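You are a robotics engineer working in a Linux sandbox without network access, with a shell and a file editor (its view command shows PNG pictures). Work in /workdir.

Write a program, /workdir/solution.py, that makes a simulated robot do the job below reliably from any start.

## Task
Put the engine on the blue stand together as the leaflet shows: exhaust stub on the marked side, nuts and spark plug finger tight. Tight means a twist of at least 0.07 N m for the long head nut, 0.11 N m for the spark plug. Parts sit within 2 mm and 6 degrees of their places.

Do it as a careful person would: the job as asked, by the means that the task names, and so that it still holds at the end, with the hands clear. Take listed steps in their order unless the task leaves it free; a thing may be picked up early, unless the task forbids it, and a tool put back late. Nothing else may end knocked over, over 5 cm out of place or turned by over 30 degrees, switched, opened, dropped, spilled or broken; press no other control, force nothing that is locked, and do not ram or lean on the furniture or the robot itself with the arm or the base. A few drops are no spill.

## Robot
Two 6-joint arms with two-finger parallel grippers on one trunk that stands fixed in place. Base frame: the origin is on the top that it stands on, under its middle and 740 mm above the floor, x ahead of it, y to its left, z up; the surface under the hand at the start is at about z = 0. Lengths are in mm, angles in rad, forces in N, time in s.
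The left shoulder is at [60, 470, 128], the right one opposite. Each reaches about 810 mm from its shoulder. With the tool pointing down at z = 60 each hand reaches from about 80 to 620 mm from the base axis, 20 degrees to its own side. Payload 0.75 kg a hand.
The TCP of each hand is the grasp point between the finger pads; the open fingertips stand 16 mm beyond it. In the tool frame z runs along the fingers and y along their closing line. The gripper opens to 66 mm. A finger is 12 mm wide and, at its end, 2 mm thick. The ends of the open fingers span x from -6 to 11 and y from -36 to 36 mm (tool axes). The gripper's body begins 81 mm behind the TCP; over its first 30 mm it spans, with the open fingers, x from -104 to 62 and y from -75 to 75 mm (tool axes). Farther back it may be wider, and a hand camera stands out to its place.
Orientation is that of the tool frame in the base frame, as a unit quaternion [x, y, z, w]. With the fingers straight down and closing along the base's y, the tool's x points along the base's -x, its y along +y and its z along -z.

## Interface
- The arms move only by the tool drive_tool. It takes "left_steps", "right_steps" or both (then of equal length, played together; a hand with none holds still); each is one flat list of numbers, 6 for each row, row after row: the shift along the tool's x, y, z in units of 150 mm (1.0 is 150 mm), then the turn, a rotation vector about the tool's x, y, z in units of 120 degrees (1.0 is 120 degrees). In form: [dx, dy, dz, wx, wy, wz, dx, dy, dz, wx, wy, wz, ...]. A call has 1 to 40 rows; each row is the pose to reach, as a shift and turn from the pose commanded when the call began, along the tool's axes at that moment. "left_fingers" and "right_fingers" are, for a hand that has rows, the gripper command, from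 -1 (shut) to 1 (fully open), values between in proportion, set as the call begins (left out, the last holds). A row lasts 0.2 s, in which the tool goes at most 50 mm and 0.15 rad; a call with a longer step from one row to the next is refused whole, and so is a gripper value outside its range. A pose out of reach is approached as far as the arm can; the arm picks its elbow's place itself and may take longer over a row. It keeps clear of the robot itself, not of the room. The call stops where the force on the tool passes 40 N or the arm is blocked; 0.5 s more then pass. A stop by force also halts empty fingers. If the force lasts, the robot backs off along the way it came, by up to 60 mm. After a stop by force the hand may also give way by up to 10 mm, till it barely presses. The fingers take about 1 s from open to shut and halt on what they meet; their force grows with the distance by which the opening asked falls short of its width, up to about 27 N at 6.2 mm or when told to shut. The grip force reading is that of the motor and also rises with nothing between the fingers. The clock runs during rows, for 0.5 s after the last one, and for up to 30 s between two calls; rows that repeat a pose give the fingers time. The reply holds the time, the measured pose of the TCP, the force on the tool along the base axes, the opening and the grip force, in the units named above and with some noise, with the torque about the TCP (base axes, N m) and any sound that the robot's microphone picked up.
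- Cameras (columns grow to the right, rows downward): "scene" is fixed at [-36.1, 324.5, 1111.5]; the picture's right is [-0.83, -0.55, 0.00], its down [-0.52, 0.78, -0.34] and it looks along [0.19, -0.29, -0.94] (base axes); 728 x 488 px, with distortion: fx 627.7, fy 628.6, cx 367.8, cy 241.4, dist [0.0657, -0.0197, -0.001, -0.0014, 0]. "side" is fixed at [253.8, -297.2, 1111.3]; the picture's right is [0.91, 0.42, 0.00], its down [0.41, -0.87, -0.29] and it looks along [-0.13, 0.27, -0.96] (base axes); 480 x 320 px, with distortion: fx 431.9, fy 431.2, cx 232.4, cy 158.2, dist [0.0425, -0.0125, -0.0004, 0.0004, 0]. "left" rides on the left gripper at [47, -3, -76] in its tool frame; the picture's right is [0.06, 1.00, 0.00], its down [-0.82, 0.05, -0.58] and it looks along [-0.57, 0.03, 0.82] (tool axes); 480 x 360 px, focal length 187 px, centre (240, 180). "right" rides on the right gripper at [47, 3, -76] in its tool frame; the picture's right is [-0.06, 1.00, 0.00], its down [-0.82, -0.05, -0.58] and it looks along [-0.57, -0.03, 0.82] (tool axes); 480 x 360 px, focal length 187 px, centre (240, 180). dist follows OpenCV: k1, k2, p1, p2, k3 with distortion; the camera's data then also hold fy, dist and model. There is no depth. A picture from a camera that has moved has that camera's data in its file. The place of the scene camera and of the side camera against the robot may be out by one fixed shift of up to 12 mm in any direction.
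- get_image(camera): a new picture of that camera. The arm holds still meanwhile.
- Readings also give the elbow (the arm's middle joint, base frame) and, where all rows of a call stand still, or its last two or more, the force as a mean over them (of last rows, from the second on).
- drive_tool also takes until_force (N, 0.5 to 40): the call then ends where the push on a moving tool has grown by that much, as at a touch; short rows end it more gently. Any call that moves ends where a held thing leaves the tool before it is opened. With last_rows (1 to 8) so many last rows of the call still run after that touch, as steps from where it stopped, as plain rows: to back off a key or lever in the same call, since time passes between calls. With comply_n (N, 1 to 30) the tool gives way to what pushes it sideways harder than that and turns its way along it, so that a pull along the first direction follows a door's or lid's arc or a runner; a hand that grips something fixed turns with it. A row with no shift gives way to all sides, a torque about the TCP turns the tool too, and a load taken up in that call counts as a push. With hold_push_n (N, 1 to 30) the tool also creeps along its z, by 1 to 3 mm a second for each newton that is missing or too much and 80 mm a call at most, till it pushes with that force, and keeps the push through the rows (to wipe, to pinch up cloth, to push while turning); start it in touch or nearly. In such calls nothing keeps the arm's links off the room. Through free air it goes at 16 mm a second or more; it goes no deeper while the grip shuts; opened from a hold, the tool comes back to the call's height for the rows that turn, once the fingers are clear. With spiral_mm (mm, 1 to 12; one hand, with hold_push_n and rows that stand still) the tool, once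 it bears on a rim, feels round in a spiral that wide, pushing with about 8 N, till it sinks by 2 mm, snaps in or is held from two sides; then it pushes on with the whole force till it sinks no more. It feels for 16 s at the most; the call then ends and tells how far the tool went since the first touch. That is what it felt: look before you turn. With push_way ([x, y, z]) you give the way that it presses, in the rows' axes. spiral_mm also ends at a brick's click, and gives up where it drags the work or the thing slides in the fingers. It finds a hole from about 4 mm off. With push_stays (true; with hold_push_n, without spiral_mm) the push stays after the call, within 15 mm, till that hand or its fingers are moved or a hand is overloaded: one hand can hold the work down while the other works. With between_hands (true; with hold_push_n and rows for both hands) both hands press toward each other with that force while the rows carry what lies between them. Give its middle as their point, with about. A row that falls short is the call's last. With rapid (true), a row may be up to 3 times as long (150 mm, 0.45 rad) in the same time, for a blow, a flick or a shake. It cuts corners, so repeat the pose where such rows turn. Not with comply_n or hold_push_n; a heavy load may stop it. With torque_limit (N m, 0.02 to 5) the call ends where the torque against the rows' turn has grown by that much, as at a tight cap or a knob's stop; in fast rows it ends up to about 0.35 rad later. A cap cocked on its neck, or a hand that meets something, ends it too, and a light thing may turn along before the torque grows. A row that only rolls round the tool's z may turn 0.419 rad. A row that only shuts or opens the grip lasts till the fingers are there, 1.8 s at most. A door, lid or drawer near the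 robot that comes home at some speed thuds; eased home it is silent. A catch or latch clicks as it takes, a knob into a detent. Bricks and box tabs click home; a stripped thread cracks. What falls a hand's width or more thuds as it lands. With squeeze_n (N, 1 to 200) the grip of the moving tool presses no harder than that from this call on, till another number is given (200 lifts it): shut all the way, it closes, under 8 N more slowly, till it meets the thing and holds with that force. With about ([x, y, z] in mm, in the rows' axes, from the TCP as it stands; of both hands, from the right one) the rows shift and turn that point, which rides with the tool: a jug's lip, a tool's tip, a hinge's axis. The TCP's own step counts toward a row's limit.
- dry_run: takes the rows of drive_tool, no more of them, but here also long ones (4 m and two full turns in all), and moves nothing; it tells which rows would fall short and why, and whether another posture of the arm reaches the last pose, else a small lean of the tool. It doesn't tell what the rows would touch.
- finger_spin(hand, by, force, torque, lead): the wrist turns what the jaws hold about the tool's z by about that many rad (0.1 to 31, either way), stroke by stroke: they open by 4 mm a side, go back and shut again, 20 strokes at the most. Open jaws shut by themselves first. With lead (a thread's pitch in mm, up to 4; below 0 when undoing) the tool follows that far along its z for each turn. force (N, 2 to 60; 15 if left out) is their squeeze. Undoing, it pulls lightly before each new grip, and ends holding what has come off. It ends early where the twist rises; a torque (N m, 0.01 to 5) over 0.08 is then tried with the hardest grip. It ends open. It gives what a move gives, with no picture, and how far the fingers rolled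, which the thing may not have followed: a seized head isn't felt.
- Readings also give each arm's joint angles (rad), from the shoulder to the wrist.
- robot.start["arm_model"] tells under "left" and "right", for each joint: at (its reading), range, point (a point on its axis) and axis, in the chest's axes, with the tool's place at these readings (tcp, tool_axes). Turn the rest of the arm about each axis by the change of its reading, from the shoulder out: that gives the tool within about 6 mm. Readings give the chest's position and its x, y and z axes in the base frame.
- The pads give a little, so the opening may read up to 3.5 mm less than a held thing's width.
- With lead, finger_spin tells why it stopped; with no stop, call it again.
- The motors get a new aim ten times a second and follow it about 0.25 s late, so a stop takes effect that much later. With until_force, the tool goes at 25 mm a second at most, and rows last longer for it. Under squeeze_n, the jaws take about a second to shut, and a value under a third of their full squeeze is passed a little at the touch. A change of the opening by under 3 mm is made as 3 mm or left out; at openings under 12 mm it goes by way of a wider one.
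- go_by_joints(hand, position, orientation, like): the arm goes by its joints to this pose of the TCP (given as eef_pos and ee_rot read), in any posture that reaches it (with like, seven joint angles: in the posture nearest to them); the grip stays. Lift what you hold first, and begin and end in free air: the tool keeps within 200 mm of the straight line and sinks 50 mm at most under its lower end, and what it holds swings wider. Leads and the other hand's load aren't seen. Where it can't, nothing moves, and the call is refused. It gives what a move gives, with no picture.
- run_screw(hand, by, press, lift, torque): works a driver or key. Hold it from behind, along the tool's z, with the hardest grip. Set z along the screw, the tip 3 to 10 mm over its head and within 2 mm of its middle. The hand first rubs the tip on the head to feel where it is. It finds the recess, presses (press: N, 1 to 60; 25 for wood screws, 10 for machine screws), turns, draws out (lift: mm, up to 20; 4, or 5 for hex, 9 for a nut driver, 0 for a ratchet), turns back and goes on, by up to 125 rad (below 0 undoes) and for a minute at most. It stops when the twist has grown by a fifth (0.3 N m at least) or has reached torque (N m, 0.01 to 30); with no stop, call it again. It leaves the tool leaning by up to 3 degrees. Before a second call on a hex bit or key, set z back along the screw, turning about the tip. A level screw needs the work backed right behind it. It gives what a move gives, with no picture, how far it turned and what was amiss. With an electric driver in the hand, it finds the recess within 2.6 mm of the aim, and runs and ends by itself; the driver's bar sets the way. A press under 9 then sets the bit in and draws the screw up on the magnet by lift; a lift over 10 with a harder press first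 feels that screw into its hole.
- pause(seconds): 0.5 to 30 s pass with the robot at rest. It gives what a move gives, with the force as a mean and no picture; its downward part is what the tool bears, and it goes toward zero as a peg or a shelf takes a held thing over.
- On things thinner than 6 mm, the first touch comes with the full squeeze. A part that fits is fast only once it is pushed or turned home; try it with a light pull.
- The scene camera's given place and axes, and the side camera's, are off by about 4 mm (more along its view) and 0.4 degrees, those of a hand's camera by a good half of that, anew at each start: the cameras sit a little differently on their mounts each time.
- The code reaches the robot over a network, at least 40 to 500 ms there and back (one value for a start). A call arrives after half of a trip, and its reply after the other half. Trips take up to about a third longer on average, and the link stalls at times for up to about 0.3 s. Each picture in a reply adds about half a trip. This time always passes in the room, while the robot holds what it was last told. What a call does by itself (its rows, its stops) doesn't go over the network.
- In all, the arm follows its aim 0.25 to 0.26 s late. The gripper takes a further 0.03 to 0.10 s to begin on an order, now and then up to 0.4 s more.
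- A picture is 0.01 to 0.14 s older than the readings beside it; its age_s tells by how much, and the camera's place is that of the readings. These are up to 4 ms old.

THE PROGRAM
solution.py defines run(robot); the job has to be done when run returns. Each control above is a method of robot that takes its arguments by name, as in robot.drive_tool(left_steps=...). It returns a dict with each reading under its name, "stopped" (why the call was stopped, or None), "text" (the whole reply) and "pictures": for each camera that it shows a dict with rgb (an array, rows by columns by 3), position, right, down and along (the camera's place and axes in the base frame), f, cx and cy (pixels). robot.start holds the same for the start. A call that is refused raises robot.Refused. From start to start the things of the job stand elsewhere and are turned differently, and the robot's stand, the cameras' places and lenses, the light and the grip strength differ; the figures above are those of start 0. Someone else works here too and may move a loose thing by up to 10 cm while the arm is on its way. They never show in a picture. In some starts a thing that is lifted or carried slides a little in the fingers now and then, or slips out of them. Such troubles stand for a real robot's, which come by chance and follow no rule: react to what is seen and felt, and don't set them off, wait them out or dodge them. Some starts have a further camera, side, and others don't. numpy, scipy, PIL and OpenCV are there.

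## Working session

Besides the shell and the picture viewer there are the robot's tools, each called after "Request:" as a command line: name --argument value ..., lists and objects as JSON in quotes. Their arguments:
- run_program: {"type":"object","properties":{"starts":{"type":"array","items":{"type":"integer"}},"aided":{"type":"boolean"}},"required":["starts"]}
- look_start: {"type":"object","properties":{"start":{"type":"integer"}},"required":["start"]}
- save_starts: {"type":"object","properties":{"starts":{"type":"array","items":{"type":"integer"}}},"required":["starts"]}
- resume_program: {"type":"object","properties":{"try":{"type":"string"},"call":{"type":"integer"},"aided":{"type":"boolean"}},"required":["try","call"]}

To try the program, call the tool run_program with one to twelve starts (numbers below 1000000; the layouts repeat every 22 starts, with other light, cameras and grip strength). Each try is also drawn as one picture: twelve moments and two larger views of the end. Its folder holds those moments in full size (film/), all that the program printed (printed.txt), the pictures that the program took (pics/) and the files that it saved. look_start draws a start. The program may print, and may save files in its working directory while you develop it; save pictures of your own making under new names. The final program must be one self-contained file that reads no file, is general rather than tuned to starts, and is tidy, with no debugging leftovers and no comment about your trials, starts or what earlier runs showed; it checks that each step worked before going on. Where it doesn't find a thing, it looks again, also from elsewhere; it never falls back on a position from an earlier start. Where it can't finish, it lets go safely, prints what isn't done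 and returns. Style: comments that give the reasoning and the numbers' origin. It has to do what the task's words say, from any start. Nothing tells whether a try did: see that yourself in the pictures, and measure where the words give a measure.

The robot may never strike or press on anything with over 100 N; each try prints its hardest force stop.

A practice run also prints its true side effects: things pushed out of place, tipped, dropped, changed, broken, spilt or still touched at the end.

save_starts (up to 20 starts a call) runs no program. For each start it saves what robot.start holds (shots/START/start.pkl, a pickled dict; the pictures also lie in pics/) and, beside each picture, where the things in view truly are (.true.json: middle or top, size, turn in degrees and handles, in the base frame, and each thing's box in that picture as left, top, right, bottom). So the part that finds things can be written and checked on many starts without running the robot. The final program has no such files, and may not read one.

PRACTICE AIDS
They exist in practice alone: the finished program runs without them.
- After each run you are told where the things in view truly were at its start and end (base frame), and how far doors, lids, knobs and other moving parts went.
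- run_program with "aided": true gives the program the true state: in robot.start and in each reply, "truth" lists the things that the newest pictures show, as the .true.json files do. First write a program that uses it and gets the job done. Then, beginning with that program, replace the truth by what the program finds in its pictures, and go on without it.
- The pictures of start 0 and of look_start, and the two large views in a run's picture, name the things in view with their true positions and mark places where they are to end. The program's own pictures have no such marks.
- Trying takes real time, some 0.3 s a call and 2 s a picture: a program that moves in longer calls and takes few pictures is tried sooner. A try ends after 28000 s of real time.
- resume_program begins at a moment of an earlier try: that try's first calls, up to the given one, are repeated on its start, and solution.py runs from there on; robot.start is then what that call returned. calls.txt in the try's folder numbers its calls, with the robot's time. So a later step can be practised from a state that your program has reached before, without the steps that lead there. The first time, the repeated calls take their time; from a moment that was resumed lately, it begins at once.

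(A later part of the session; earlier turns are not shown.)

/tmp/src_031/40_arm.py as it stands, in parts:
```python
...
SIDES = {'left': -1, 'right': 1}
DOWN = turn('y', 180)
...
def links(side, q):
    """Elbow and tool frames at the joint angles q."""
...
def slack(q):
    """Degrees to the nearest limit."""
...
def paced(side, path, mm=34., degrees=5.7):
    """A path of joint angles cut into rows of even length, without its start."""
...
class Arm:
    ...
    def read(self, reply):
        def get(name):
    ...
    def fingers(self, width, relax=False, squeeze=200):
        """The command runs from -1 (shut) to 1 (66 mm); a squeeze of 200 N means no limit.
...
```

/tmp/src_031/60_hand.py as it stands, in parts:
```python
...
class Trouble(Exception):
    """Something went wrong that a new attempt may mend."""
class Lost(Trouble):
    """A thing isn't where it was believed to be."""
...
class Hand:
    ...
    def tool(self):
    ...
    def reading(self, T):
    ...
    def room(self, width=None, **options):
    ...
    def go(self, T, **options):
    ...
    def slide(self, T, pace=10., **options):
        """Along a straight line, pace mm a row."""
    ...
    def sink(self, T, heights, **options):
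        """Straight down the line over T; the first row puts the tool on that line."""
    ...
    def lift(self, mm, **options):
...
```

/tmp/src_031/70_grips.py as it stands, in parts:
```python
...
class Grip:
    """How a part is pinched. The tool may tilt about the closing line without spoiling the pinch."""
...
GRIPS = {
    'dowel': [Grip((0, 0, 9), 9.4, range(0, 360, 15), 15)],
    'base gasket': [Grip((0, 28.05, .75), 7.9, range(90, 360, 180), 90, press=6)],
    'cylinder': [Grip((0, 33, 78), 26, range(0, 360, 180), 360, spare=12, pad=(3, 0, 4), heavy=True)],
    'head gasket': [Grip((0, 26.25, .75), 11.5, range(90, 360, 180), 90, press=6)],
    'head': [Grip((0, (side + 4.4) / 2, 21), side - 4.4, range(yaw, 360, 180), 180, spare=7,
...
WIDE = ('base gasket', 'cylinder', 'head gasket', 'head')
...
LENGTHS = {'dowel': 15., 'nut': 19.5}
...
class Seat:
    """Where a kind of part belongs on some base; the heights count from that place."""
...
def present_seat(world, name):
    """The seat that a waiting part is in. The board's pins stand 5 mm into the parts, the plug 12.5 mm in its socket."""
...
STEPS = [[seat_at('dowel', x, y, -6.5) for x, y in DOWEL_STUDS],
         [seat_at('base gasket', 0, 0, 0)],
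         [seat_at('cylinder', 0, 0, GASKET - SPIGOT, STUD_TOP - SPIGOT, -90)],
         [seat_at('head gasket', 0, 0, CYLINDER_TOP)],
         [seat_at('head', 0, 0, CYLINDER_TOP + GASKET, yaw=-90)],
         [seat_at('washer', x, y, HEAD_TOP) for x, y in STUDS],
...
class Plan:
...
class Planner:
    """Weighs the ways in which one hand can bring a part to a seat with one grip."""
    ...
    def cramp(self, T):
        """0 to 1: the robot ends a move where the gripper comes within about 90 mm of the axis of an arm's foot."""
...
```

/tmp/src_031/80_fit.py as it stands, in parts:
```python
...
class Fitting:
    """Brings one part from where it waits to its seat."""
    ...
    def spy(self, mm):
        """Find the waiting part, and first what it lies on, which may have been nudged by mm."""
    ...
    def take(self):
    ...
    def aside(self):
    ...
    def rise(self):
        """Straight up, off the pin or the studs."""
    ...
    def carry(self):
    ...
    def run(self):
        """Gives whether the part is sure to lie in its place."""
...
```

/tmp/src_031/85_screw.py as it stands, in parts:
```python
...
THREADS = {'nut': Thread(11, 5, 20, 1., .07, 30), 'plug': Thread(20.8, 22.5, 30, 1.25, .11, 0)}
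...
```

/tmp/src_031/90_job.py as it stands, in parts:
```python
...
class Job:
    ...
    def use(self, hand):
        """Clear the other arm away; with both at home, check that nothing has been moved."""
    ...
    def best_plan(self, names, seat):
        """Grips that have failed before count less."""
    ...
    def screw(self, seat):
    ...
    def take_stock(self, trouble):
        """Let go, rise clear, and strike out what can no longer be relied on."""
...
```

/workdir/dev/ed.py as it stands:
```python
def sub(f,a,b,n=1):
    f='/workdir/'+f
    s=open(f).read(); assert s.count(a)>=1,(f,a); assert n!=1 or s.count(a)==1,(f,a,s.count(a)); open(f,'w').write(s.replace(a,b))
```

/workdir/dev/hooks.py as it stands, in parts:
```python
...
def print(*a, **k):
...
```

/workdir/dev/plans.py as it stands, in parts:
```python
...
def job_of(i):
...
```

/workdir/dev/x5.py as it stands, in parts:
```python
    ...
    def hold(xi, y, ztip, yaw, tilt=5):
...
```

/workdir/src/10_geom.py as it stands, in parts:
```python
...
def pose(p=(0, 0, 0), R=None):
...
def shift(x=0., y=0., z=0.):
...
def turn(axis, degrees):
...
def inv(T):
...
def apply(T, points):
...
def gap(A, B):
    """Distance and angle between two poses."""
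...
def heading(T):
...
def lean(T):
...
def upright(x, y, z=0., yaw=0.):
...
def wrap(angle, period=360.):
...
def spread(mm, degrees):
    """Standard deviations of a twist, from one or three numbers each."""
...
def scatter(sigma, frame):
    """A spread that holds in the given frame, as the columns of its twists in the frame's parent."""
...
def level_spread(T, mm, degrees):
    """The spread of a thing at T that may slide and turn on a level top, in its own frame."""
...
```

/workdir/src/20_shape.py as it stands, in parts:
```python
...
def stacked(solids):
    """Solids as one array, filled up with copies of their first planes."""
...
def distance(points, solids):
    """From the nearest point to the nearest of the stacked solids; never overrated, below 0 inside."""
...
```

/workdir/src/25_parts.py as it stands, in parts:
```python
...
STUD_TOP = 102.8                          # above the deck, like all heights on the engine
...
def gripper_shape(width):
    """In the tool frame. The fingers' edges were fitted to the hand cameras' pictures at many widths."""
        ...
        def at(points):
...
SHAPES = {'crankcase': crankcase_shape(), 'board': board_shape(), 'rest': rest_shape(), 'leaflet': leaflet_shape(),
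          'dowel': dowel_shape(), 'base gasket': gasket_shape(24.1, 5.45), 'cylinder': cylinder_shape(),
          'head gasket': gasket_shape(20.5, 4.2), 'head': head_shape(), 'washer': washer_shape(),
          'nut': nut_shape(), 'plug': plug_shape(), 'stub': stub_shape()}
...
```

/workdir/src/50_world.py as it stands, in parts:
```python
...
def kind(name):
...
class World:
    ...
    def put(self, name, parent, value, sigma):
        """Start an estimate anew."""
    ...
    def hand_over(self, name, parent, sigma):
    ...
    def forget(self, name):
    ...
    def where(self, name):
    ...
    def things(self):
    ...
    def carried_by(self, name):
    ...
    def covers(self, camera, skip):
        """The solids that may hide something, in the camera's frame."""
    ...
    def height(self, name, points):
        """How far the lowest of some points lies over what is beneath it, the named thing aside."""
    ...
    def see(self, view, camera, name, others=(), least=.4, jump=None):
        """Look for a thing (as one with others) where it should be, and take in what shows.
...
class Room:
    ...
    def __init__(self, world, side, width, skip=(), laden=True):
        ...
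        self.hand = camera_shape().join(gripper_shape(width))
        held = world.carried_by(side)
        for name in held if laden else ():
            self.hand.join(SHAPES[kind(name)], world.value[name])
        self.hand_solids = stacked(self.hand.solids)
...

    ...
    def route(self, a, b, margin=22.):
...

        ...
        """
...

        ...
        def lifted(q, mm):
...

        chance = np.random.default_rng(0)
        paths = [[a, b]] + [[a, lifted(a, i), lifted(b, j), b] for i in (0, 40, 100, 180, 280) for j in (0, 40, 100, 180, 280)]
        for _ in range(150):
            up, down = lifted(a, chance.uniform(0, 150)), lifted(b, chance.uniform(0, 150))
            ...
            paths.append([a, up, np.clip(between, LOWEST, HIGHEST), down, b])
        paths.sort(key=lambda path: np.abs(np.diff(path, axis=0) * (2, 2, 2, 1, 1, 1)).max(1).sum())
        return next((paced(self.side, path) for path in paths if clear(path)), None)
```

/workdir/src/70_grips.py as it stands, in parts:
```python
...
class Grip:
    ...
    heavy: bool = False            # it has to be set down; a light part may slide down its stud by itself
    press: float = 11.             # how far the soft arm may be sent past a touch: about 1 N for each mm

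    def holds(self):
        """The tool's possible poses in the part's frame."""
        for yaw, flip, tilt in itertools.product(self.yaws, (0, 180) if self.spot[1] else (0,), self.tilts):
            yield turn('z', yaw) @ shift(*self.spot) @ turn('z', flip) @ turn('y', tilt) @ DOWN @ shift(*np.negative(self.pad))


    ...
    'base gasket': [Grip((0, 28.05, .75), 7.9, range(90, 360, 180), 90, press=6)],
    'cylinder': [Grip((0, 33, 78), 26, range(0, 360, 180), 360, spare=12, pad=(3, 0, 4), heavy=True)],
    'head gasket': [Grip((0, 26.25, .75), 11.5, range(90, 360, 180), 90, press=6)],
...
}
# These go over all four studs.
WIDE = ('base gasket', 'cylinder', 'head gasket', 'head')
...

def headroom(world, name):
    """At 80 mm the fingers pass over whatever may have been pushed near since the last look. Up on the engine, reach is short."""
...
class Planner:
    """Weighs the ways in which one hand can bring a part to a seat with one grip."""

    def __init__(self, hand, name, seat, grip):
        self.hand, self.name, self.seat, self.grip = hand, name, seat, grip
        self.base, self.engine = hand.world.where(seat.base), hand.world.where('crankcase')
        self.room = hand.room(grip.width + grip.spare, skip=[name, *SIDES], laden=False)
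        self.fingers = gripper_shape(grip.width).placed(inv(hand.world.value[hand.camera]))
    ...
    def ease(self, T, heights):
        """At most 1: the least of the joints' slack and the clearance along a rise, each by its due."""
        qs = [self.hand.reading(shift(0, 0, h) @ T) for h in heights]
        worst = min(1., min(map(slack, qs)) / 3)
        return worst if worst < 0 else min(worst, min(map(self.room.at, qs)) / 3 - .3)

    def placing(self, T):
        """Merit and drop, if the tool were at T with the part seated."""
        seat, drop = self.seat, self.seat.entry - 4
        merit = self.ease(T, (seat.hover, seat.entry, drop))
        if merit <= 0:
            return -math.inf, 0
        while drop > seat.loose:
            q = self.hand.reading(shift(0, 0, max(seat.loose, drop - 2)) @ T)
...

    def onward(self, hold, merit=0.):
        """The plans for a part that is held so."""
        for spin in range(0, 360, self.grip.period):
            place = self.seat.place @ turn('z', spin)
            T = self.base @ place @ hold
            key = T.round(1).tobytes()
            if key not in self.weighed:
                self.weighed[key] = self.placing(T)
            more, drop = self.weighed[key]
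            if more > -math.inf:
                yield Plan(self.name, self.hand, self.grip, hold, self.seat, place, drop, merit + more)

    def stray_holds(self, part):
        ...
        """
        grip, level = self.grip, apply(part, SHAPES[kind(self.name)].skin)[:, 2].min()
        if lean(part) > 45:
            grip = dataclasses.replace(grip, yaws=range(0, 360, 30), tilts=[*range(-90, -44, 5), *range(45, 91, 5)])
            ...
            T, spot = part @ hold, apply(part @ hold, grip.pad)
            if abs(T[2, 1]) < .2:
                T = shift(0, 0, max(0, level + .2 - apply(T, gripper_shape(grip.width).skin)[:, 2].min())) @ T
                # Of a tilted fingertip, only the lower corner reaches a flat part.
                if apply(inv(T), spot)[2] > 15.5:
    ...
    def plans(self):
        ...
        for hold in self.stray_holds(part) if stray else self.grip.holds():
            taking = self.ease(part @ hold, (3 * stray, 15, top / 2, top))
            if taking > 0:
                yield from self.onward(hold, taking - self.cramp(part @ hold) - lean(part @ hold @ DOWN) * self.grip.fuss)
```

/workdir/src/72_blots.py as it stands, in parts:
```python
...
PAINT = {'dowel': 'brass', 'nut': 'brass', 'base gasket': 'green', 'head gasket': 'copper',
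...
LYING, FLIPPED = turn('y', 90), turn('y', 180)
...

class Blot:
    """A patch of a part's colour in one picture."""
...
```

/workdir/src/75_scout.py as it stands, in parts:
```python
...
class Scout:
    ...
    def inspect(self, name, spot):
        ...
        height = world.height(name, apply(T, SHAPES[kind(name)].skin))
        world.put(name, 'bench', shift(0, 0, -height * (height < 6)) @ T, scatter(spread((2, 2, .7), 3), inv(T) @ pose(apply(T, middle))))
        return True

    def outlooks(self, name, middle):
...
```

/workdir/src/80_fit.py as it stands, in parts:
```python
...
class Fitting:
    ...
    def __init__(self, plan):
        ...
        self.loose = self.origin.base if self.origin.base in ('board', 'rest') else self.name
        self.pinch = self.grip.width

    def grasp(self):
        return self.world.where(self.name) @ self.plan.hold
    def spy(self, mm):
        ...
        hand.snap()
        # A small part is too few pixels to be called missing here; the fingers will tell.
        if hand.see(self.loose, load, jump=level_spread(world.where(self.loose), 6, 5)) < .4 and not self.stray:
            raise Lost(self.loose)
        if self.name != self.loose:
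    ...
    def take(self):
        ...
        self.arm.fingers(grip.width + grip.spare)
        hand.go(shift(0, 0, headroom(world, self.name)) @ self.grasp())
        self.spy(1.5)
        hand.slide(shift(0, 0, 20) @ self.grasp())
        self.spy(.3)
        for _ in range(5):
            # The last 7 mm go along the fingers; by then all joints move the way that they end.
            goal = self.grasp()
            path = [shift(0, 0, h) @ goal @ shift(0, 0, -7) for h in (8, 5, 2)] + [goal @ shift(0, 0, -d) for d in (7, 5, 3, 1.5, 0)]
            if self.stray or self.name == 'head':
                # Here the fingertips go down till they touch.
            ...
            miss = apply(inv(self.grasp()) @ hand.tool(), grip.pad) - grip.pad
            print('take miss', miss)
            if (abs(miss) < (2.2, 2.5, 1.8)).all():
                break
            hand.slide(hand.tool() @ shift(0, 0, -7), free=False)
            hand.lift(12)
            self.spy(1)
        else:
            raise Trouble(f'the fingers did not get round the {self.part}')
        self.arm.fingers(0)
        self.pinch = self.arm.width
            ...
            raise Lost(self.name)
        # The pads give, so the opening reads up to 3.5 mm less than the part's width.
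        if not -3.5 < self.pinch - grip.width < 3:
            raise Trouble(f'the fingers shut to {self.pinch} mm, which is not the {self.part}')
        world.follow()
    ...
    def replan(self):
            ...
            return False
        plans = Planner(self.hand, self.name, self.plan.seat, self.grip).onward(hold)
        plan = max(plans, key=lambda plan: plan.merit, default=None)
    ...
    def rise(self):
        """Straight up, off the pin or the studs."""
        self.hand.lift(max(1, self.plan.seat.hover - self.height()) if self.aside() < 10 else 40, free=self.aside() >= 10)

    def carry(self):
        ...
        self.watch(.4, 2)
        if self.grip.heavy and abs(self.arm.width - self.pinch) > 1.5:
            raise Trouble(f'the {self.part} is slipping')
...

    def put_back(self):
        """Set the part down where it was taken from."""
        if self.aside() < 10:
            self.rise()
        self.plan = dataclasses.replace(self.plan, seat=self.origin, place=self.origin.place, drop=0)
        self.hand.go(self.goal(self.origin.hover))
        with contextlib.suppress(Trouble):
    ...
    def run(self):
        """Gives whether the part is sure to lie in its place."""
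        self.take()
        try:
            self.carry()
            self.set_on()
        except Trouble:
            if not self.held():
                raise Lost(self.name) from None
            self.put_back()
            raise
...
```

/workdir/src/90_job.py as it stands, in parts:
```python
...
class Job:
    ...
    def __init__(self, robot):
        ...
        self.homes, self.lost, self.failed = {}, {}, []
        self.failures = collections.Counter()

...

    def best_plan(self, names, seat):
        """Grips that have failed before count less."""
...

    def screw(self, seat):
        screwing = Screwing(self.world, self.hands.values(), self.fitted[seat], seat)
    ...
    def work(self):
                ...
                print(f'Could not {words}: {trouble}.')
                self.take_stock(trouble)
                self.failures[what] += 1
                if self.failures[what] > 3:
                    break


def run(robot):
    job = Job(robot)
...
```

```bash
cd /workdir/dev; cat > /tmp/e4.py <<'E'
from ed import sub
f='src/70_grips.py'
sub(f,'''    press: float = 11.             # how far the soft arm may be sent past a touch: about 1 N for each mm
''','''    press: float = 11.             # how far the soft arm may be sent past a touch: about 1 N for each mm
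    face: tuple = ('z', 0)         # turns the spot's frame, for a pinch from elsewhere than the top
    run: float = 7.                # the last of the way in goes along the fingers
''')
sub(f,'''            yield turn('z', yaw) @ shift(*self.spot) @ turn('z', flip) @ turn('y', tilt) @ DOWN @ shift(*np.negative(self.pad))
''','''            spot = turn('z', yaw) @ turn(*self.face) @ shift(*self.spot)
            yield spot @ turn('z', flip) @ turn('y', tilt) @ DOWN @ shift(*np.negative(self.pad))

    def before(self, T):
        """Where the tool comes straight down, to end at T."""
        return T @ shift(0, 0, -self.run)
''')
sub(f,"spare=12, pad=(3, 0, 4), heavy=True)],","spare=12, pad=(3, 0, 4), fuss=1 / 40, heavy=True)],")
sub(f,'''# These go over all four studs.''','''# A tumbled cylinder or head is set upright by quarter turns on the bench. The cylinder is pinched by its wall at
# either end. The head is stood on edge by its hole, and then laid over by a pinch across its thickness.
TURNS = {
    'cylinder': [Grip((0, (wall + 20) / 2, end), wall - 20, yaws, 360, spare=14, pad=(3, 0, deep), tilts=range(-40, 41, 5),
                      heavy=True, face=('y', flip), run=28)
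                 for wall, end, deep, flip, yaws in ((46, 78, 2, 0, range(0, 360, 180)), (35, 78, 2, 0, range(90, 360, 180)),
                                                     (23, 0, 8, 180, range(0, 360, 90)))],
    'head': [dataclasses.replace(grip, spot=(0, grip.spot[1], -1), period=360, face=('y', 180), run=15) for grip in GRIPS['head']]
    + [Grip((0, 11, side - 10), 22, range(yaw, 360, 180), 360, spare=14, tilts=range(-30, 31, 10), heavy=True, face=('x', 90), run=28)
       for side, yaw in ((35, 90), (46, 0))],
}
# These go over all four studs.''')
sub(f,'''    """Weighs the ways in which one hand can bring a part to a seat with one grip."""

    def __init__(self, hand, name, seat, grip):
        self.hand, self.name, self.seat, self.grip = hand, name, seat, grip
        self.base, self.engine = hand.world.where(seat.base), hand.world.where('crankcase')
''','''    """Weighs the ways in which one hand can bring a part to one of some seats with one grip."""

    def __init__(self, hand, name, seats, grip):
        self.hand, self.name, self.seats, self.grip = hand, name, seats, grip
        self.base, self.engine = hand.world.where(seats[0].base), hand.world.where('crankcase')
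''')
sub(f,'''        qs = [self.hand.reading(shift(0, 0, h) @ T) for h in heights]
        worst = min(1., min(map(slack, qs)) / 3)
        return worst if worst < 0 else min(worst, min(map(self.room.at, qs)) / 3 - .3)

    def placing(self, T):
        """Merit and drop, if the tool were at T with the part seated."""
        seat, drop = self.seat, self.seat.entry - 4
        merit = self.ease(T, (seat.hover, seat.entry, drop))
        if merit <= 0:
            return -math.inf, 0
''','''        worst = 1.
        for h in heights:
            q = self.hand.reading(shift(0, 0, h) @ T)
            if (worst := min(worst, slack(q) / 3)) <= 0 or (worst := min(worst, self.room.at(q) / 3 - .3)) <= 0:
                break
        return worst

    def placing(self, seat, T):
        """Merit and drop, if the tool were at T with the part seated."""
        drop = seat.entry - 4
        merit = self.ease(T, (drop, seat.entry, seat.hover))
        if merit <= 0:
            return -math.inf, 0
        if seat.base == 'bench':
            return self.laying(seat, T), 0
''')
sub(f,'''    def onward(self, hold, merit=0.):
        """The plans for a part that is held so."""
        for spin in range(0, 360, self.grip.period):
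            place = self.seat.place @ turn('z', spin)
            T = self.base @ place @ hold
            key = T.round(1).tobytes()
            if key not in self.weighed:
                self.weighed[key] = self.placing(T)
            more, drop = self.weighed[key]
            if more > -math.inf:
                yield Plan(self.name, self.hand, self.grip, hold, self.seat, place, drop, merit + more)
''','''    def laying(self, seat, T):
        """On the bench, the nearer to upright the better. What lies is best taken again with its top toward the shoulder."""
        ease = self.ease(self.grip.before(T), (3, 40))
        toward = np.array([60, -470 * SIDES[self.hand.side]]) - seat.place[:2, 3]
        facing = seat.place[:2, 2] @ toward / np.linalg.norm(toward)
        way = gap(seat.place, self.hand.world.where(self.name))[0]
        merit = ease + facing - lean(seat.place) / 20 - way / 300 - self.cramp(T) - lean(T @ DOWN) / 90
        return merit if ease > 0 else -math.inf

    def onward(self, hold, merit=0.):
        """The plans for a part that is held so."""
        for seat in self.seats:
            for spin in range(0, 360, self.grip.period if lean(seat.place) < 20 else 360):
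                place = seat.place @ turn('z', spin)
                T = self.base @ place @ hold
                key = seat, T.round(1).tobytes()
                if key not in self.weighed:
                    self.weighed[key] = self.placing(seat, T)
                more, drop = self.weighed[key]
                if more > -math.inf:
                    yield Plan(self.name, self.hand, self.grip, hold, seat, place, drop, merit + more)
''')
sub(f,'''        grip, level = self.grip, apply(part, SHAPES[kind(self.name)].skin)[:, 2].min()
''','''        grip, world = self.grip, self.hand.world
''')
sub(f,'''            if abs(T[2, 1]) < .2:
                T = shift(0, 0, max(0, level + .2 - apply(T, gripper_shape(grip.width).skin)[:, 2].min())) @ T
''','''            if abs(T[2, 1]) < (.2 if lean(part) > 45 else .5):
                level = spot[2] - world.height(self.name, [spot])
                T = shift(0, 0, max(0, level + .2 - apply(T, gripper_shape(grip.width).skin)[:, 2].min())) @ T
''')
sub(f,'''            taking = self.ease(part @ hold, (3 * stray, 15, top / 2, top))
            if taking > 0:
''','''            taking = min(self.ease(part @ hold, (3 * stray, 15)), self.ease(self.grip.before(part @ hold), (15, top / 2, top)))
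            if taking > 0:
''')
sub(f,'''def headroom(world, name):''','''def bench_seats(world, name):
    """The free places of the bench, in each of the ways in which a part may be laid down there."""
    part, (points, middle, radius) = kind(name), body(kind(name))
    solids = stacked(world.covers('bench', [name, *SIDES]))
    # Let go at 35 degrees, the head falls flat.
    rests = RESTING.get(part, [np.eye(4)])[:4] + [turn(axis, 35) for axis in 'xy'] * (part == 'head')
    rests = [rest @ shift(*-middle) for rest in rests if lean(rest) < min(100, lean(world.where(name)) + 20)]
    return [Seat(part, 'bench', upright(x, y, -apply(rest, points)[:, 2].min(), yaw) @ rest, 40, 7, 0)
            for x in range(110, 480, 70) for y in range(-420, 421, 70) if distance([(x, y, 6)], solids) > radius + 25
            for rest in rests for yaw in range(0, 360, 30)]


def headroom(world, name):''')
s=open('/workdir/src/72_blots.py').read()
a=s.index('PAINT = '); b=s.index('class Blot')
common=s[a:b]; open('/workdir/src/72_blots.py','w').write(s[:a]+s[b:])
open('/workdir/src/25_parts.py','a').write('\n'+common.rstrip()+'\n')

f='src/75_scout.py'
sub(f,'''        world.put(name, 'bench', shift(0, 0, -height * (height < 6)) @ T, scatter(spread((2, 2, .7), 3), inv(T) @ pose(apply(T, middle))))
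        return True
''','''        T = shift(0, 0, -height * (height < 6)) @ T
        if name in STANDING and lean(T) < 7 and T[2, 3] < 6:
            world.put(name, 'bench', upright(*T[:2, 3], 0, heading(T)), spread((3, 3, .5), (.2, .2, 3)))
        else:
            world.put(name, 'bench', T, scatter(spread((2, 2, .7), 4 if radius > 20 else (1, 1, 8)), inv(T) @ pose(apply(T, middle))))
        hand.see(name)
        return True
''')

f='src/80_fit.py'
sub(f,'''        self.pinch = self.grip.width

    def grasp''','''        self.pinch, self.tumbled = self.grip.width, self.grip not in GRIPS[self.part]

    def grasp''')
sub(f,'''        # A small part is too few pixels to be called missing here; the fingers will tell.
        if hand.see(self.loose, load, jump=level_spread(world.where(self.loose), 6, 5)) < .4 and not self.stray:
''','''        share = hand.see(self.loose, load, jump=level_spread(world.where(self.loose), 6, 5))
        # A small or tumbled part shows too few edges to be called missing here; the fingers will tell.
        if share < .4 and not self.stray and not self.tumbled:
''')
sub(f,'''        hand.go(shift(0, 0, headroom(world, self.name)) @ self.grasp())
        self.spy(1.5)
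        hand.slide(shift(0, 0, 20) @ self.grasp())
''','''        hand.go(shift(0, 0, headroom(world, self.name)) @ grip.before(self.grasp()))
        self.spy(1.5)
        hand.slide(shift(0, 0, 15) @ grip.before(self.grasp()))
''')
sub(f,'''            # The last 7 mm go along the fingers; by then all joints move the way that they end.
            goal = self.grasp()
            path = [shift(0, 0, h) @ goal @ shift(0, 0, -7) for h in (8, 5, 2)] + [goal @ shift(0, 0, -d) for d in (7, 5, 3, 1.5, 0)]
''','''            # On the run along the fingers, all joints come to move the way that they end.
            goal = self.grasp()
            path = [shift(0, 0, h) @ grip.before(goal) for h in (8, 5, 2)]
            path += [goal @ shift(0, 0, -d) for d in (*np.arange(grip.run, 5, -4), 5, 3, 1.5, 0)]
''')
sub(f,'''            print('take miss', miss)
            if (abs(miss) < (2.2, 2.5, 1.8)).all():
                break
            hand.slide(hand.tool() @ shift(0, 0, -7), free=False)
''','''            print('take miss', miss)
            if self.stray:
                # Having touched the top, the fingers are as low as they can get.
                down = hand.tool()[2, :3]
                miss = miss - down * np.clip(miss @ down, -4, 4)
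            if (abs(miss) < (2.2, 2.5, 1.8)).all():
                break
            hand.slide(grip.before(hand.tool()), free=False)
''')
sub(f,'''        # The pads give, so the opening reads up to 3.5 mm less than the part's width.
        if not -3.5 < self.pinch - grip.width < 3:
''','''        # The pads give, so the opening reads up to 3.5 mm less than the part's width; a tilted finger in a round hole makes it more.
        if not -3.5 < self.pinch - grip.width < (grip.spare / 2 if grip.heavy else 3):
''')
sub(f,"plans = Planner(self.hand, self.name, self.plan.seat, self.grip).onward(hold)","plans = Planner(self.hand, self.name, [self.plan.seat], self.grip).onward(hold)")
sub(f,'''        self.hand.lift(max(1, self.plan.seat.hover - self.height()) if self.aside() < 10 else 40, free=self.aside() >= 10)
''','''        x, y, z = (inv(self.world.where('crankcase')) @ self.world.where(self.name))[:3, 3]
        if math.hypot(x, y) < 60 and z > -20:
            self.hand.lift(max(1, STUD_TOP + 18 - z), free=False)
        else:
            self.hand.lift(40)
''')
sub(f,"if self.grip.heavy and abs(self.arm.width - self.pinch) > 1.5:","if self.grip.heavy and not min(self.pinch, self.grip.width) - 1.5 < self.arm.width < self.pinch + 1.5:")
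sub(f,'''    def put_back(self):
        """Set the part down where it was taken from."""
        if self.aside() < 10:
            self.rise()
        self.plan = dataclasses.replace(self.plan, seat=self.origin, place=self.origin.place, drop=0)
''','''    def lay_down(self):
        """On the bench it goes by touch; where the part then lies is for the cameras to find."""
        hand = self.hand
        hand.go(self.goal(self.plan.seat.hover))
        hand.sink(self.goal(), [32, 24, *np.arange(16, -9 if self.grip.heavy else -3, -2)], free=False, until_force=8)
        self.arm.fingers(self.arm.width + self.grip.spare, relax=True)
        self.world.hand_over(self.name, 'bench', spread(3, 3))
        hand.slide(self.grip.before(hand.tool()), pace=4, free=False)
        hand.lift(40, free=False)

    def put_back(self):
        """Set the part down where it was taken from."""
        if self.aside() < 10:
            self.rise()
        self.plan = dataclasses.replace(self.plan, seat=self.origin, place=self.origin.place, drop=0)
        if self.origin.base == 'bench':
            self.lay_down()
            raise Lost(self.name)
''')
sub(f,'''        self.take()
        try:
            self.carry()
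''','''        self.take()
        if self.plan.seat.base == 'bench':
            self.rise()
            self.lay_down()
            return False
        try:
            self.carry()
''')

f='src/90_job.py'
s=open('/workdir/'+f).read()
a=s.index('    def best_plan('); b=s.index('    def screw(')
s=s[:a]+'''    def best_plan(self, names, seats, grips=GRIPS):
        """Grips that have failed before count less."""
        def merit(plan):
            return plan.merit - 1.5 * sum((old.name, old.hand) == (plan.name, plan.hand) and gap(old.hold, plan.hold)[1] < 25
                                          for old in self.failed)

        plans = (plan for hand in self.hands.values() for name in names for grip in grips[kind(name)] if seats
                 for plan in Planner(hand, name, seats, grip).plans())
        return max(plans, key=merit, default=None)

    def rescue(self, name, seat):
        """If no one grip brings a part to its seat, it goes by way of its old place, or of a better one on the bench."""
        world = self.world
        if name in TURNS and lean(world.where(name)) > 30:
            return self.best_plan([name], bench_seats(world, name), TURNS)
        for goal in (seat, self.homes[name]):
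            for _ in range(2 if seat.kind in LENGTHS and lean(world.where(name)) > 45 else 1):
                if plan := self.best_plan([name], [goal]):
                    return plan
                if seat.kind in LENGTHS and lean(world.where(name)) > 45:
                    world.put(name, 'bench', world.where(name) @ shift(0, 0, LENGTHS[seat.kind]) @ FLIPPED, spread(1.5, 3))
        return self.best_plan([name], bench_seats(world, name))

    def plan(self, seat):
        """What lies astray goes first."""
        world = self.world
        waiting = [name for name in world.things() if kind(name) == seat.kind and name not in self.fitted.values()]
        for name in waiting:
            home = self.homes.setdefault(name, present_seat(world, name))
            if world.parent[name] != home.base or max(gap(world.value[name], home.place)) > 15:
                if plan := self.rescue(name, seat):
                    return plan
        return self.best_plan([name for name in waiting if lean(world.where(name)) < 30], [seat])

    def fit(self, seat):
        world = self.world
        if seat.kind == 'cylinder' and world.parent['cylinder'] == 'bench' and lean(world.where('cylinder')) < 30:
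            self.scout.orient()
        plan = self.plan(seat)
        if plan is None:
            raise Trouble(f'no hand reaches both the {seat.kind} and its place')
        print('plan', plan.name, plan.hand.side, plan.seat.base, plan.place[:3, 3], 'lean %.0f drop %.1f merit %.2f slant %.0f %.0f' % (lean(plan.place), plan.drop, plan.merit, lean(world.where(plan.name) @ plan.hold @ DOWN), lean(plan.place @ plan.hold @ DOWN)), plan.grip.spot)
        self.use(plan.hand)
        try:
            sure = Fitting(plan).run()
        except Trouble as trouble:
            self.failed += [] if isinstance(trouble, Lost) else [plan]
            raise
        if plan.seat.base == 'bench':
            sure = self.scout.inspect(plan.name, apply(plan.place, body(seat.kind)[1]) * (1, 1, 0))
            self.lost.update({} if sure else {plan.name: plan.place[:2, 3]})
        if not sure:
            raise Lost(plan.name)
        if plan.seat is seat:
            self.fitted[seat] = plan.name

    def lies_at(self, name, seat):
        """Whether a part has fallen into a seat or, if it is a wide one, onto the studs' tops."""
        sigma = spread((.6, .6, 1.5), (1, 1, 17 if seat.kind in THREADS else 1))
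        return (self.scout.confirm(name, seat.base, shift(0, 0, seat.loose) @ seat.place, sigma, spread((.7, .7, 7), (4, 4, 2)))
                or name in WIDE and seat.base == 'crankcase' and self.scout.confirm(
                    name, seat.base, shift(0, 0, seat.entry) @ seat.place, spread((7, 7, 1), (1.5, 1.5, 8)), spread((4, 4, 4), (9, 9, 4))))

    def find(self, name):
        """A part that left the fingers near a seat is sought there first, then by its colour, then in the other seats."""
        world, scout = self.world, self.scout
        if name not in PAINT and kind(name) not in PAINT or name not in self.lost:
            return scout.search(name)
        step = next((step for step in STEPS if any(seat not in self.fitted for seat in step)), [])
        seats = [seat for seat in step if seat.kind == kind(name) and seat not in self.fitted]

        def way(seat):
            return math.dist(self.lost[name], (world.where(seat.base) @ seat.place)[:2, 3])

        # Only a small part bounces far.
        seats = [seat for seat in seats if way(seat) < 100] if name in STANDING else sorted([*seats, self.homes[name]], key=way)
        if not (any(self.lies_at(name, seat) for seat in seats if way(seat) < 60) or scout.hunt(name, self.lost[name])
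                or any(self.lies_at(name, seat) for seat in seats if way(seat) >= 60)):
            if name not in STANDING:
                raise Lost(name)
            scout.search(name)
        del self.lost[name]
        for seat in seats:
            T = inv(world.where(seat.base) @ seat.place) @ world.where(name)
            square = abs(wrap(heading(T), GRIPS[seat.kind][0].period)) < 8 and lean(T) < 25
            # What hangs on its studs is taken again if it is heavy; else the next part pushes it home.
            if square and math.hypot(*T[:2, 3]) < 4 and T[2, 3] < (2.5 if name in STANDING else seat.entry - 1):
                if world.parent[name] != seat.base:
                    world.put(name, seat.base, shift(0, 0, seat.loose) @ seat.place, spread(1, (1, 1, 17)))
                self.fitted.update({seat: name} if seat in step else {})

'''+s[b:]
s=s.replace("if name not in PAINT and kind(name) not in PAINT or name not in self.lost:","if kind(name) not in PAINT or name not in self.lost:")
s=s.replace('''                self.take_stock(trouble)
                self.failures[what] += 1
                if self.failures[what] > 3:
                    break
''','''                self.take_stock(trouble)
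                self.failures[what] += 1
            self.attempts[what] += 1
            # Setting a tumbled part upright takes several rounds, and it may slip more than once.
            if self.failures[what] > (2 if action == self.find else 5) or self.attempts[what] > 12:
                break
''')
s=s.replace("self.failures = collections.Counter()","self.failures, self.attempts = collections.Counter(), collections.Counter()")
open('/workdir/'+f,'w').write(s)

sub('src/50_world.py','''        paths = [[a, b]] + [[a, lifted(a, i), lifted(b, j), b] for i in (0, 40, 100, 180, 280) for j in (0, 40, 100, 180, 280)]
''','''        lifts = (0, 20, 45, 75, 110, 150, 200, 280)
        paths = [[a, b]] + [[a, lifted(a, i), lifted(b, j), b] for i in lifts for j in lifts]
''')
sub('src/50_world.py','''        paths.sort(key=lambda path: np.abs(np.diff(path, axis=0) * (2, 2, 2, 1, 1, 1)).max(1).sum())
''','''        paths.sort(key=cost)
''')
sub('src/50_world.py','''        chance = np.random.default_rng(0)
''','''        def cost(path):
            """The joints' travel and, since a load may slip, the height that it would fall from."""
            travel = np.abs(np.diff(path, axis=0) * (2, 2, 2, 1, 1, 1)).max(1).sum()
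            return travel + (np.mean([links(self.side, q)[1][2, 3] for q in paced(self.side, path)]) if self.laden else 0)

        chance = np.random.default_rng(0)
''')
sub('src/50_world.py','''        held = world.carried_by(side)
''','''        held = world.carried_by(side)
        self.laden = laden and bool(held)
''')
E
PYTHONPATH=. python3 /tmp/e4.py; grep -n "world.level\|\.level(" ../src/*.py *.py | head; cat plans.py strays.py; cat off2.py | head -60
```

```text
from dbg import *
import time,io,contextlib
globals().update(load())
SUR=pickle.load(open('/workdir/dev/surveys.pkl','rb'))
def job_of(i):
    class R: start=pickle.load(open(f'/workdir/shots/{i}/start.pkl','rb'))
    job=Job(R); S=SUR[i%22]
    for k in('parent','value','slot','cov'): setattr(job.world,k,S[k].copy())
    return job
if __name__=='__main__':
  for i in map(int,sys.argv[1:]):
    t0=time.process_time(); job=job_of(i)
    W=job.world; line='%2d '%i+' '.join('MISSING '+n for n in STANDING if not W.known(n))
    for step in STEPS:
        for seat in step:
            waiting=[n for n in W.things() if kind(n)==seat.kind and W.parent[n]!='crankcase']
            P=max((p for h in job.hands.values() for n in waiting for g in GRIPS[seat.kind] for p in Planner(h,n,seat,g).plans()),key=lambda p:p.merit,default=None)
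            if P is None: line+=' |%s NONE'%seat.kind[:6]; n=waiting[0]; W.put(n,'crankcase',seat.place,spread(1,1)); job.fitted[seat]=n; continue
            line+=' |%s %s %.1f t%.0f d%.0f'%(seat.kind[:1],P.hand.side[0],P.merit,math.degrees(math.asin(P.hold[2,0])),P.drop)
            W.put(P.name,'crankcase',shift(0,0,seat.loose)@P.place,spread(1,1)); job.fitted[seat]=P.name
            if seat.kind=='dowel':
                bv=P.hand.best_views(P.name); line+=' v%d'%len(bv)
        for seat in step:
            if seat.kind in THREADS:
                try:
                    s=Screwing(W,job.hands.values(),job.fitted[seat],seat); line+=' |S %s %.0f %d'%(s.hand.side[0],lean(s.slant),s.last-s.first)
                except Trouble: line+=' |S NONE'
                W.put(job.fitted[seat],'crankcase',seat.place,spread(1,1))
    print(line,'%.0fs'%(time.process_time()-t0),flush=True)
from plans import *
def samples(part,n,seed=0):
  rng=np.random.default_rng(seed)
  for trial in range(n):
    i=int(rng.integers(22)); job=job_of(i); W=job.world
    seat=None
    for step in STEPS:
        for s in step:
            waiting=[n for n in W.things() if kind(n)==s.kind and W.parent[n]!='crankcase']
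            if s.kind==part: seat=step[int(rng.integers(len(step)))]; break
            W.put(waiting[0],'crankcase',s.place,spread(1,1)); job.fitted[s]=waiting[0]
        if seat: break
    name=waiting[0]; job.homes[name]=present_seat(W,name)
    for o in waiting[1:]: W.forget(o)
    a,b=W.where(name)[:2,3],W.where('crankcase')[:2,3]; W.forget(name)
    solids=stacked(W.covers('bench',SIDES))
    while True:
        p=a+(b-a)*rng.uniform(0,1)+rng.normal(0,35,2); yaw=rng.uniform(0,360)
        rest=RESTING.get(part,[np.eye(4)])[-1]
        good=[lv for lv in (0,5,12) if distance(apply(upright(*p,lv+.7,yaw)@rest,SHAPES[part].skin),solids)>0]
        if good and distance(np.array([[*p,z] for z in range(30,200,10)]),solids)>0: break
    T=upright(*p,good[0],yaw)@rest
    W.put(name,'bench',T,spread(1,1))
    yield i,job,name,seat,p,b,yaw,good[0]
if __name__=='__main__':
  part=sys.argv[1]; tot=collections.Counter()
  for i,job,name,seat,p,b,yaw,lv in samples(part,30):
    W=job.world; T=W.where(name); t0=time.process_time()
    P=job.plan(seat); g=GRIPS[part][0]
    def can(way,width):
        mid=apply(T,(0,0,g.spot[2])); mid[2]=lv+.3
        for h in job.hands.values():
            pl=Planner(h,name,seat,dataclasses.replace(g,width=width))
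            for f in (0,180):
                for t in range(-50,51,10):
                    X=upright(*mid,way+f)@turn('y',t)@DOWN@shift(-4,0,-16); X=shift(0,0,lv+.2-apply(X,gripper_shape(width).skin)[:,2].min())@X
                    if pl.ease(X,(3,15,40,80))>0: return True
        return False
    a,l=can(yaw,g.width),can(yaw+90,LENGTHS.get(part,g.width))
    tot['direct']+=P is not None; tot['across']+=a or P is not None; tot['any']+=a or l or P is not None
    print(i,p.round(),lv,round(yaw),'engine',(p-b).round(), None if P is None else (P.hand.side,P.seat.base,round(P.merit,1),round(math.degrees(math.asin(P.hold[2,0])))),a,l,'%.0fs'%(time.process_time()-t0),flush=True)
  print(part,tot)
# blind run through the whole flow: every look succeeds (or fails at random), parts are where believed
from off import *
import off,random
g=off.g; random.seed(int(sys.argv[2]) if len(sys.argv)>2 else 0); P=float(sys.argv[3]) if len(sys.argv)>3 else 0
real=g['World'].see
def see(self,view,camera,name,others=(),**kw):
    if g['TAP'][0].calls==0: return real(self,view,camera,name,others,**kw)
    return .1 if random.random()<P and g["TAP"][0].calls>30 and name not in STANDING else .8
g['World'].see=see
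F=g['Fitting']; take=F.take; CUR=[0]
def t(self): CUR[0]=self.grip.width-1; return take(self)
F.take=t
dt=Fake.drive_tool
def drive_tool(s,**kw):
    for h in SIDES:
        if kw.get(h+'_fingers')==-1: kw[h+'_fingers']=CUR[0]/33-1
    r=dt(s,**kw) if not any(h+'_steps' in kw and not np.reshape(kw[h+'_steps'],(-1,6))[:,:5].any() and np.any(kw[h+'_steps']) for h in SIDES) else roll(s,**kw)
    return r
def roll(s,**kw):
    for h in SIDES:
        if h+'_steps' in kw:
            a=kw[h+'_steps'][-1]*120; s.cmd[h]=s.cmd[h]@turn('z',a); T=links(h,joints(h,s.cmd[h])+np.array([0,.7,.5,0,0,0]))[1]
            s.r[h+'_eef_pos']=T[:3,3]; s.r[h+'_ee_rot']=Rotation.from_matrix(T[:3,:3]).as_quat()
    return dict(s.r,text='')
Fake.drive_tool=drive_tool
g['Screwing'].tighten=lambda self:(self.wedges and (self.square_up(),print('SQ',lean(self.slant),self.askew(),self.hand.tool()[2,1])),self.centre(pad=3.5),.2)[2]
os.makedirs('/tmp/off',exist_ok=True); os.chdir('/tmp/off'); g['run'](Fake(int(sys.argv[1])))
```

```bash
cd /workdir/dev; PYTHONPATH=. python3 - <<'E'
from ed import sub
sub('src/70_grips.py',"range(0, 360, self.grip.period if lean(seat.place) < 20 else 360)","range(0, 360, 360 if seat.base == 'bench' else self.grip.period)")
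E
cat > turns.py <<'E'
"""turns.py PART N [face] : offline chain of plans for a tumbled part"""
from plans import *
part,n=sys.argv[1],int(sys.argv[2]); rng=np.random.default_rng(1); tot=collections.Counter()
for trial in range(n):
    i=int(rng.integers(22)); job=job_of(i); W=job.world; seat=None
    for step in STEPS:
        for s in step:
            waiting=[n for n in W.things() if kind(n)==s.kind and W.parent[n]!='crankcase']
            if s.kind==part: seat=s; break
            W.put(waiting[0],'crankcase',s.place,spread(1,1)); job.fitted[s]=waiting[0]
        if seat: break
    name=waiting[0]; job.homes[name]=present_seat(W,name)
    for o in waiting[1:]: W.forget(o)
    a,b=W.where(name)[:2,3],W.where('crankcase')[:2,3]; W.forget(name); solids=stacked(W.covers('bench',SIDES)); pts,mid,rad=body(part)
    faces=RESTING.get(part,[np.eye(4)]); k=int(sys.argv[3+trial%len(sys.argv[3:])]) if sys.argv[3:] else -1
    while True:
        p=a+(b-a)*rng.uniform(0,1)+rng.normal(0,50,2); yaw=rng.uniform(0,360); rest=faces[k]@shift(*-mid)
        Ts=[upright(*p,lv-apply(rest,pts)[:,2].min(),yaw)@rest for lv in (0,12)[:1+(rad<45)]]
        Ts=[T for T in Ts if distance(apply(shift(0,0,.7)@T,pts),solids)>0]
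        if Ts and distance(np.array([[*p,z] for z in range(30,200,10)]),solids)>0: break
    W.put(name,'bench',Ts[0],spread(1,1)); line='%d %s face %d yaw %.0f:'%(i,p.round(),k,yaw); ok=False
    for hop in range(5):
        t0=time.process_time(); P=job.plan(seat)
        if P is None: line+=' NONE %.0fs'%(time.process_time()-t0); break
        line+=' | %s %s %s lean %.0f m %.1f sl %.0f>%.0f %.0fs'%(P.hand.side[0],P.seat.base[:5],P.place[:2,3].round(),lean(P.place),P.merit,lean(W.where(name)@P.hold@DOWN),lean(P.place@P.hold@DOWN),time.process_time()-t0)
        if P.seat is seat: ok=True; break
        T=P.place
        if 20<lean(T)<50: T=upright(*T[:2,3],0,heading(T))
        W.put(name,P.seat.base,T,spread(1,1))
    tot[k,ok]+=1; print(line,flush=True)
print(tot)
E
(timeout 570 python3 turns.py cylinder 12 1 3 5 > /tmp/b1.txt 2>&1 &  timeout 570 python3 turns.py head 12 3 1 3 > /tmp/b2.txt 2>&1; wait); cat /tmp/b1.txt /tmp/b2.txt | cut -c1-250
```

```text
10 [197. 187.] face 1 yaw 198: | l bench [211. 186.] lean 90 m -3.1 sl 50>50 0s | l bench [211. 186.] lean 90 m -3.0 sl 50>50 0s | l bench [211. 186.] lean 90 m -3.0 sl 50>50 0s | l bench [211. 186.] lean 90 m -3.0 sl 50>50 0s | l bench [211. 186.] l
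11 [286. 282.] face 3 yaw 119: NONE 0s
9 [273. 153.] face 5 yaw 145: | l bench [ 335. -174.] lean 90 m -5.4 sl 30>60 4s | r bench [ 322. -206.] lean 0 m 0.6 sl 50>40 3s | r crank [0. 0.] lean 0 m 3.2 sl 25>25 0s
17 [199. 188.] face 1 yaw 101: | l bench [ 405. -246.] lean 90 m -4.4 sl 50>50 0s | r bench [ 392. -276.] lean 0 m 0.6 sl 50>40 3s | r crank [0. 0.] lean 0 m 3.2 sl 25>25 0s
10 [242. 201.] face 3 yaw 42: | r bench [426. -50.] lean 90 m -5.8 sl 50>50 0s | r bench [426. -50.] lean 90 m -4.1 sl 50>50 0s | r bench [426. -50.] lean 90 m -4.1 sl 50>50 0s | r bench [426. -50.] lean 90 m -4.1 sl 50>50 0s | r bench [426. -50.] le
10 [194. 215.] face 5 yaw 330: | l bench [211. 186.] lean 90 m -3.0 sl 30>60 3s | l bench [211. 186.] lean 90 m -3.0 sl 50>50 0s | l bench [211. 186.] lean 90 m -3.0 sl 50>50 0s | l bench [211. 186.] lean 90 m -3.0 sl 50>50 0s | l bench [211. 186.] l
9 [279. 159.] face 1 yaw 301: | l bench [ 429. -116.] lean 90 m -5.9 sl 50>50 0s | r bench [ 344. -249.] lean 90 m -3.5 sl 50>50 1s | r bench [ 322. -276.] lean 0 m 0.6 sl 50>40 4s | r crank [0. 0.] lean 0 m 3.2 sl 25>25 0s
0 [275. 137.] face 3 yaw 143: | l bench [284. 190.] lean 90 m -4.1 sl 50>50 0s NONE 0s
11 [184. 186.] face 5 yaw 155: | l bench [270. 244.] lean 90 m -4.2 sl 10>80 3s | l bench [270. 244.] lean 90 m -4.2 sl 50>50 1s | l bench [270. 244.] lean 90 m -4.2 sl 50>50 1s | l bench [270. 244.] lean 90 m -4.2 sl 50>50 1s | l bench [270. 244.] l
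0 [207. 147.] face 1 yaw 113: | l bench [248. 206.] lean 0 m 0.0 sl 55>35 0s | l crank [0. 0.] lean 0 m 3.4 sl 20>20 1s
15 [200. 233.] face 3 yaw 106: | l bench [214. 190.] lean 90 m -3.5 sl 50>50 0s | l bench [214. 190.] lean 90 m -3.0 sl 50>50 0s | l bench [214. 190.] lean 90 m -3.0 sl 50>50 0s | l bench [214. 190.] lean 90 m -3.0 sl 50>50 0s | l bench [214. 190.] l
6 [150. 196.] face 5 yaw 75: | l bench [211. 186.] lean 90 m -3.1 sl 30>60 3s | l bench [211. 186.] lean 90 m -3.0 sl 50>50 0s | l bench [211. 186.] lean 90 m -3.0 sl 50>50 0s | l bench [211. 186.] lean 90 m -3.0 sl 50>50 0s | l bench [211. 186.] lea
Counter({(3, False): 4, (1, True): 3, (5, False): 3, (1, False): 1, (5, True): 1})
10 [173. 257.] face 3 yaw 198: | l bench [256. 410.] lean 90 m -4.2 sl 10>80 4s | l bench [253. 415.] lean 35 m -0.0 sl 0>55 3s | l crank [0. 0.] lean 0 m 3.9 sl 0>0 0s
11 [227. 421.] face 1 yaw 119: | l bench [253. 415.] lean 35 m -0.0 sl 0>55 2s | l crank [0. 0.] lean 0 m 3.8 sl 0>0 0s
9 [233. 247.] face 3 yaw 145: | l bench [250. 339.] lean 90 m -4.6 sl 10>80 4s | l bench [253. 345.] lean 35 m 0.1 sl 0>55 2s | l crank [0. 0.] lean 0 m 3.8 sl 0>0 0s
17 [182. 269.] face 3 yaw 101: | l bench [186. 290.] lean 90 m -5.3 sl 10>80 2s | l bench [183. 275.] lean 35 m 0.1 sl 0>55 1s | l crank [0. 0.] lean 0 m 3.7 sl 0>0 0s
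10 [ 59. -59.] face 1 yaw 195: | r bench [ 115. -143.] lean 35 m -2.9 sl 70>57 0s | r crank [0. 0.] lean 0 m -0.1 sl 25>25 0s
10 [212. 289.] face 3 yaw 42: | l bench [256. 410.] lean 90 m -4.6 sl 10>80 4s | l bench [253. 415.] lean 35 m -0.0 sl 0>55 3s | l crank [0. 0.] lean 0 m 3.9 sl 0>0 0s
9 [204. 179.] face 3 yaw 53: | l bench [250. 339.] lean 90 m -4.8 sl 10>80 4s | l bench [253. 345.] lean 35 m 0.1 sl 0>55 2s | l crank [0. 0.] lean 0 m 3.8 sl 0>0 0s
13 [167. 129.] face 1 yaw 308: | l bench [185. 207.] lean 35 m -0.4 sl 0>55 1s | l crank [0. 0.] lean 0 m 3.8 sl 0>0 0s
14 [196. 242.] face 3 yaw 347: | l bench [250. 339.] lean 90 m -4.2 sl 10>80 4s | l bench [253. 345.] lean 35 m 0.1 sl 0>55 3s | l crank [0. 0.] lean 0 m 2.8 sl 0>0 0s
18 [327. 191.] face 3 yaw 152: | l bench [250. 339.] lean 90 m -4.4 sl 10>80 1s | l bench [253. 345.] lean 35 m 0.1 sl 0>55 2s | l crank [0. 0.] lean 0 m 0.9 sl 25>25 0s
12 [286. 346.] face 1 yaw 298: | l bench [253. 345.] lean 35 m 0.0 sl 0>55 3s | l crank [0. 0.] lean 0 m 3.9 sl 0>0 0s
12 [173. 344.] face 3 yaw 297: | l bench [250. 409.] lean 90 m -4.4 sl 10>80 4s | l bench [253. 415.] lean 35 m -0.0 sl 0>55 3s | l crank [0. 0.] lean 0 m 3.9 sl 0>0 0s
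Counter({(3, True): 8, (1, True): 4})
```

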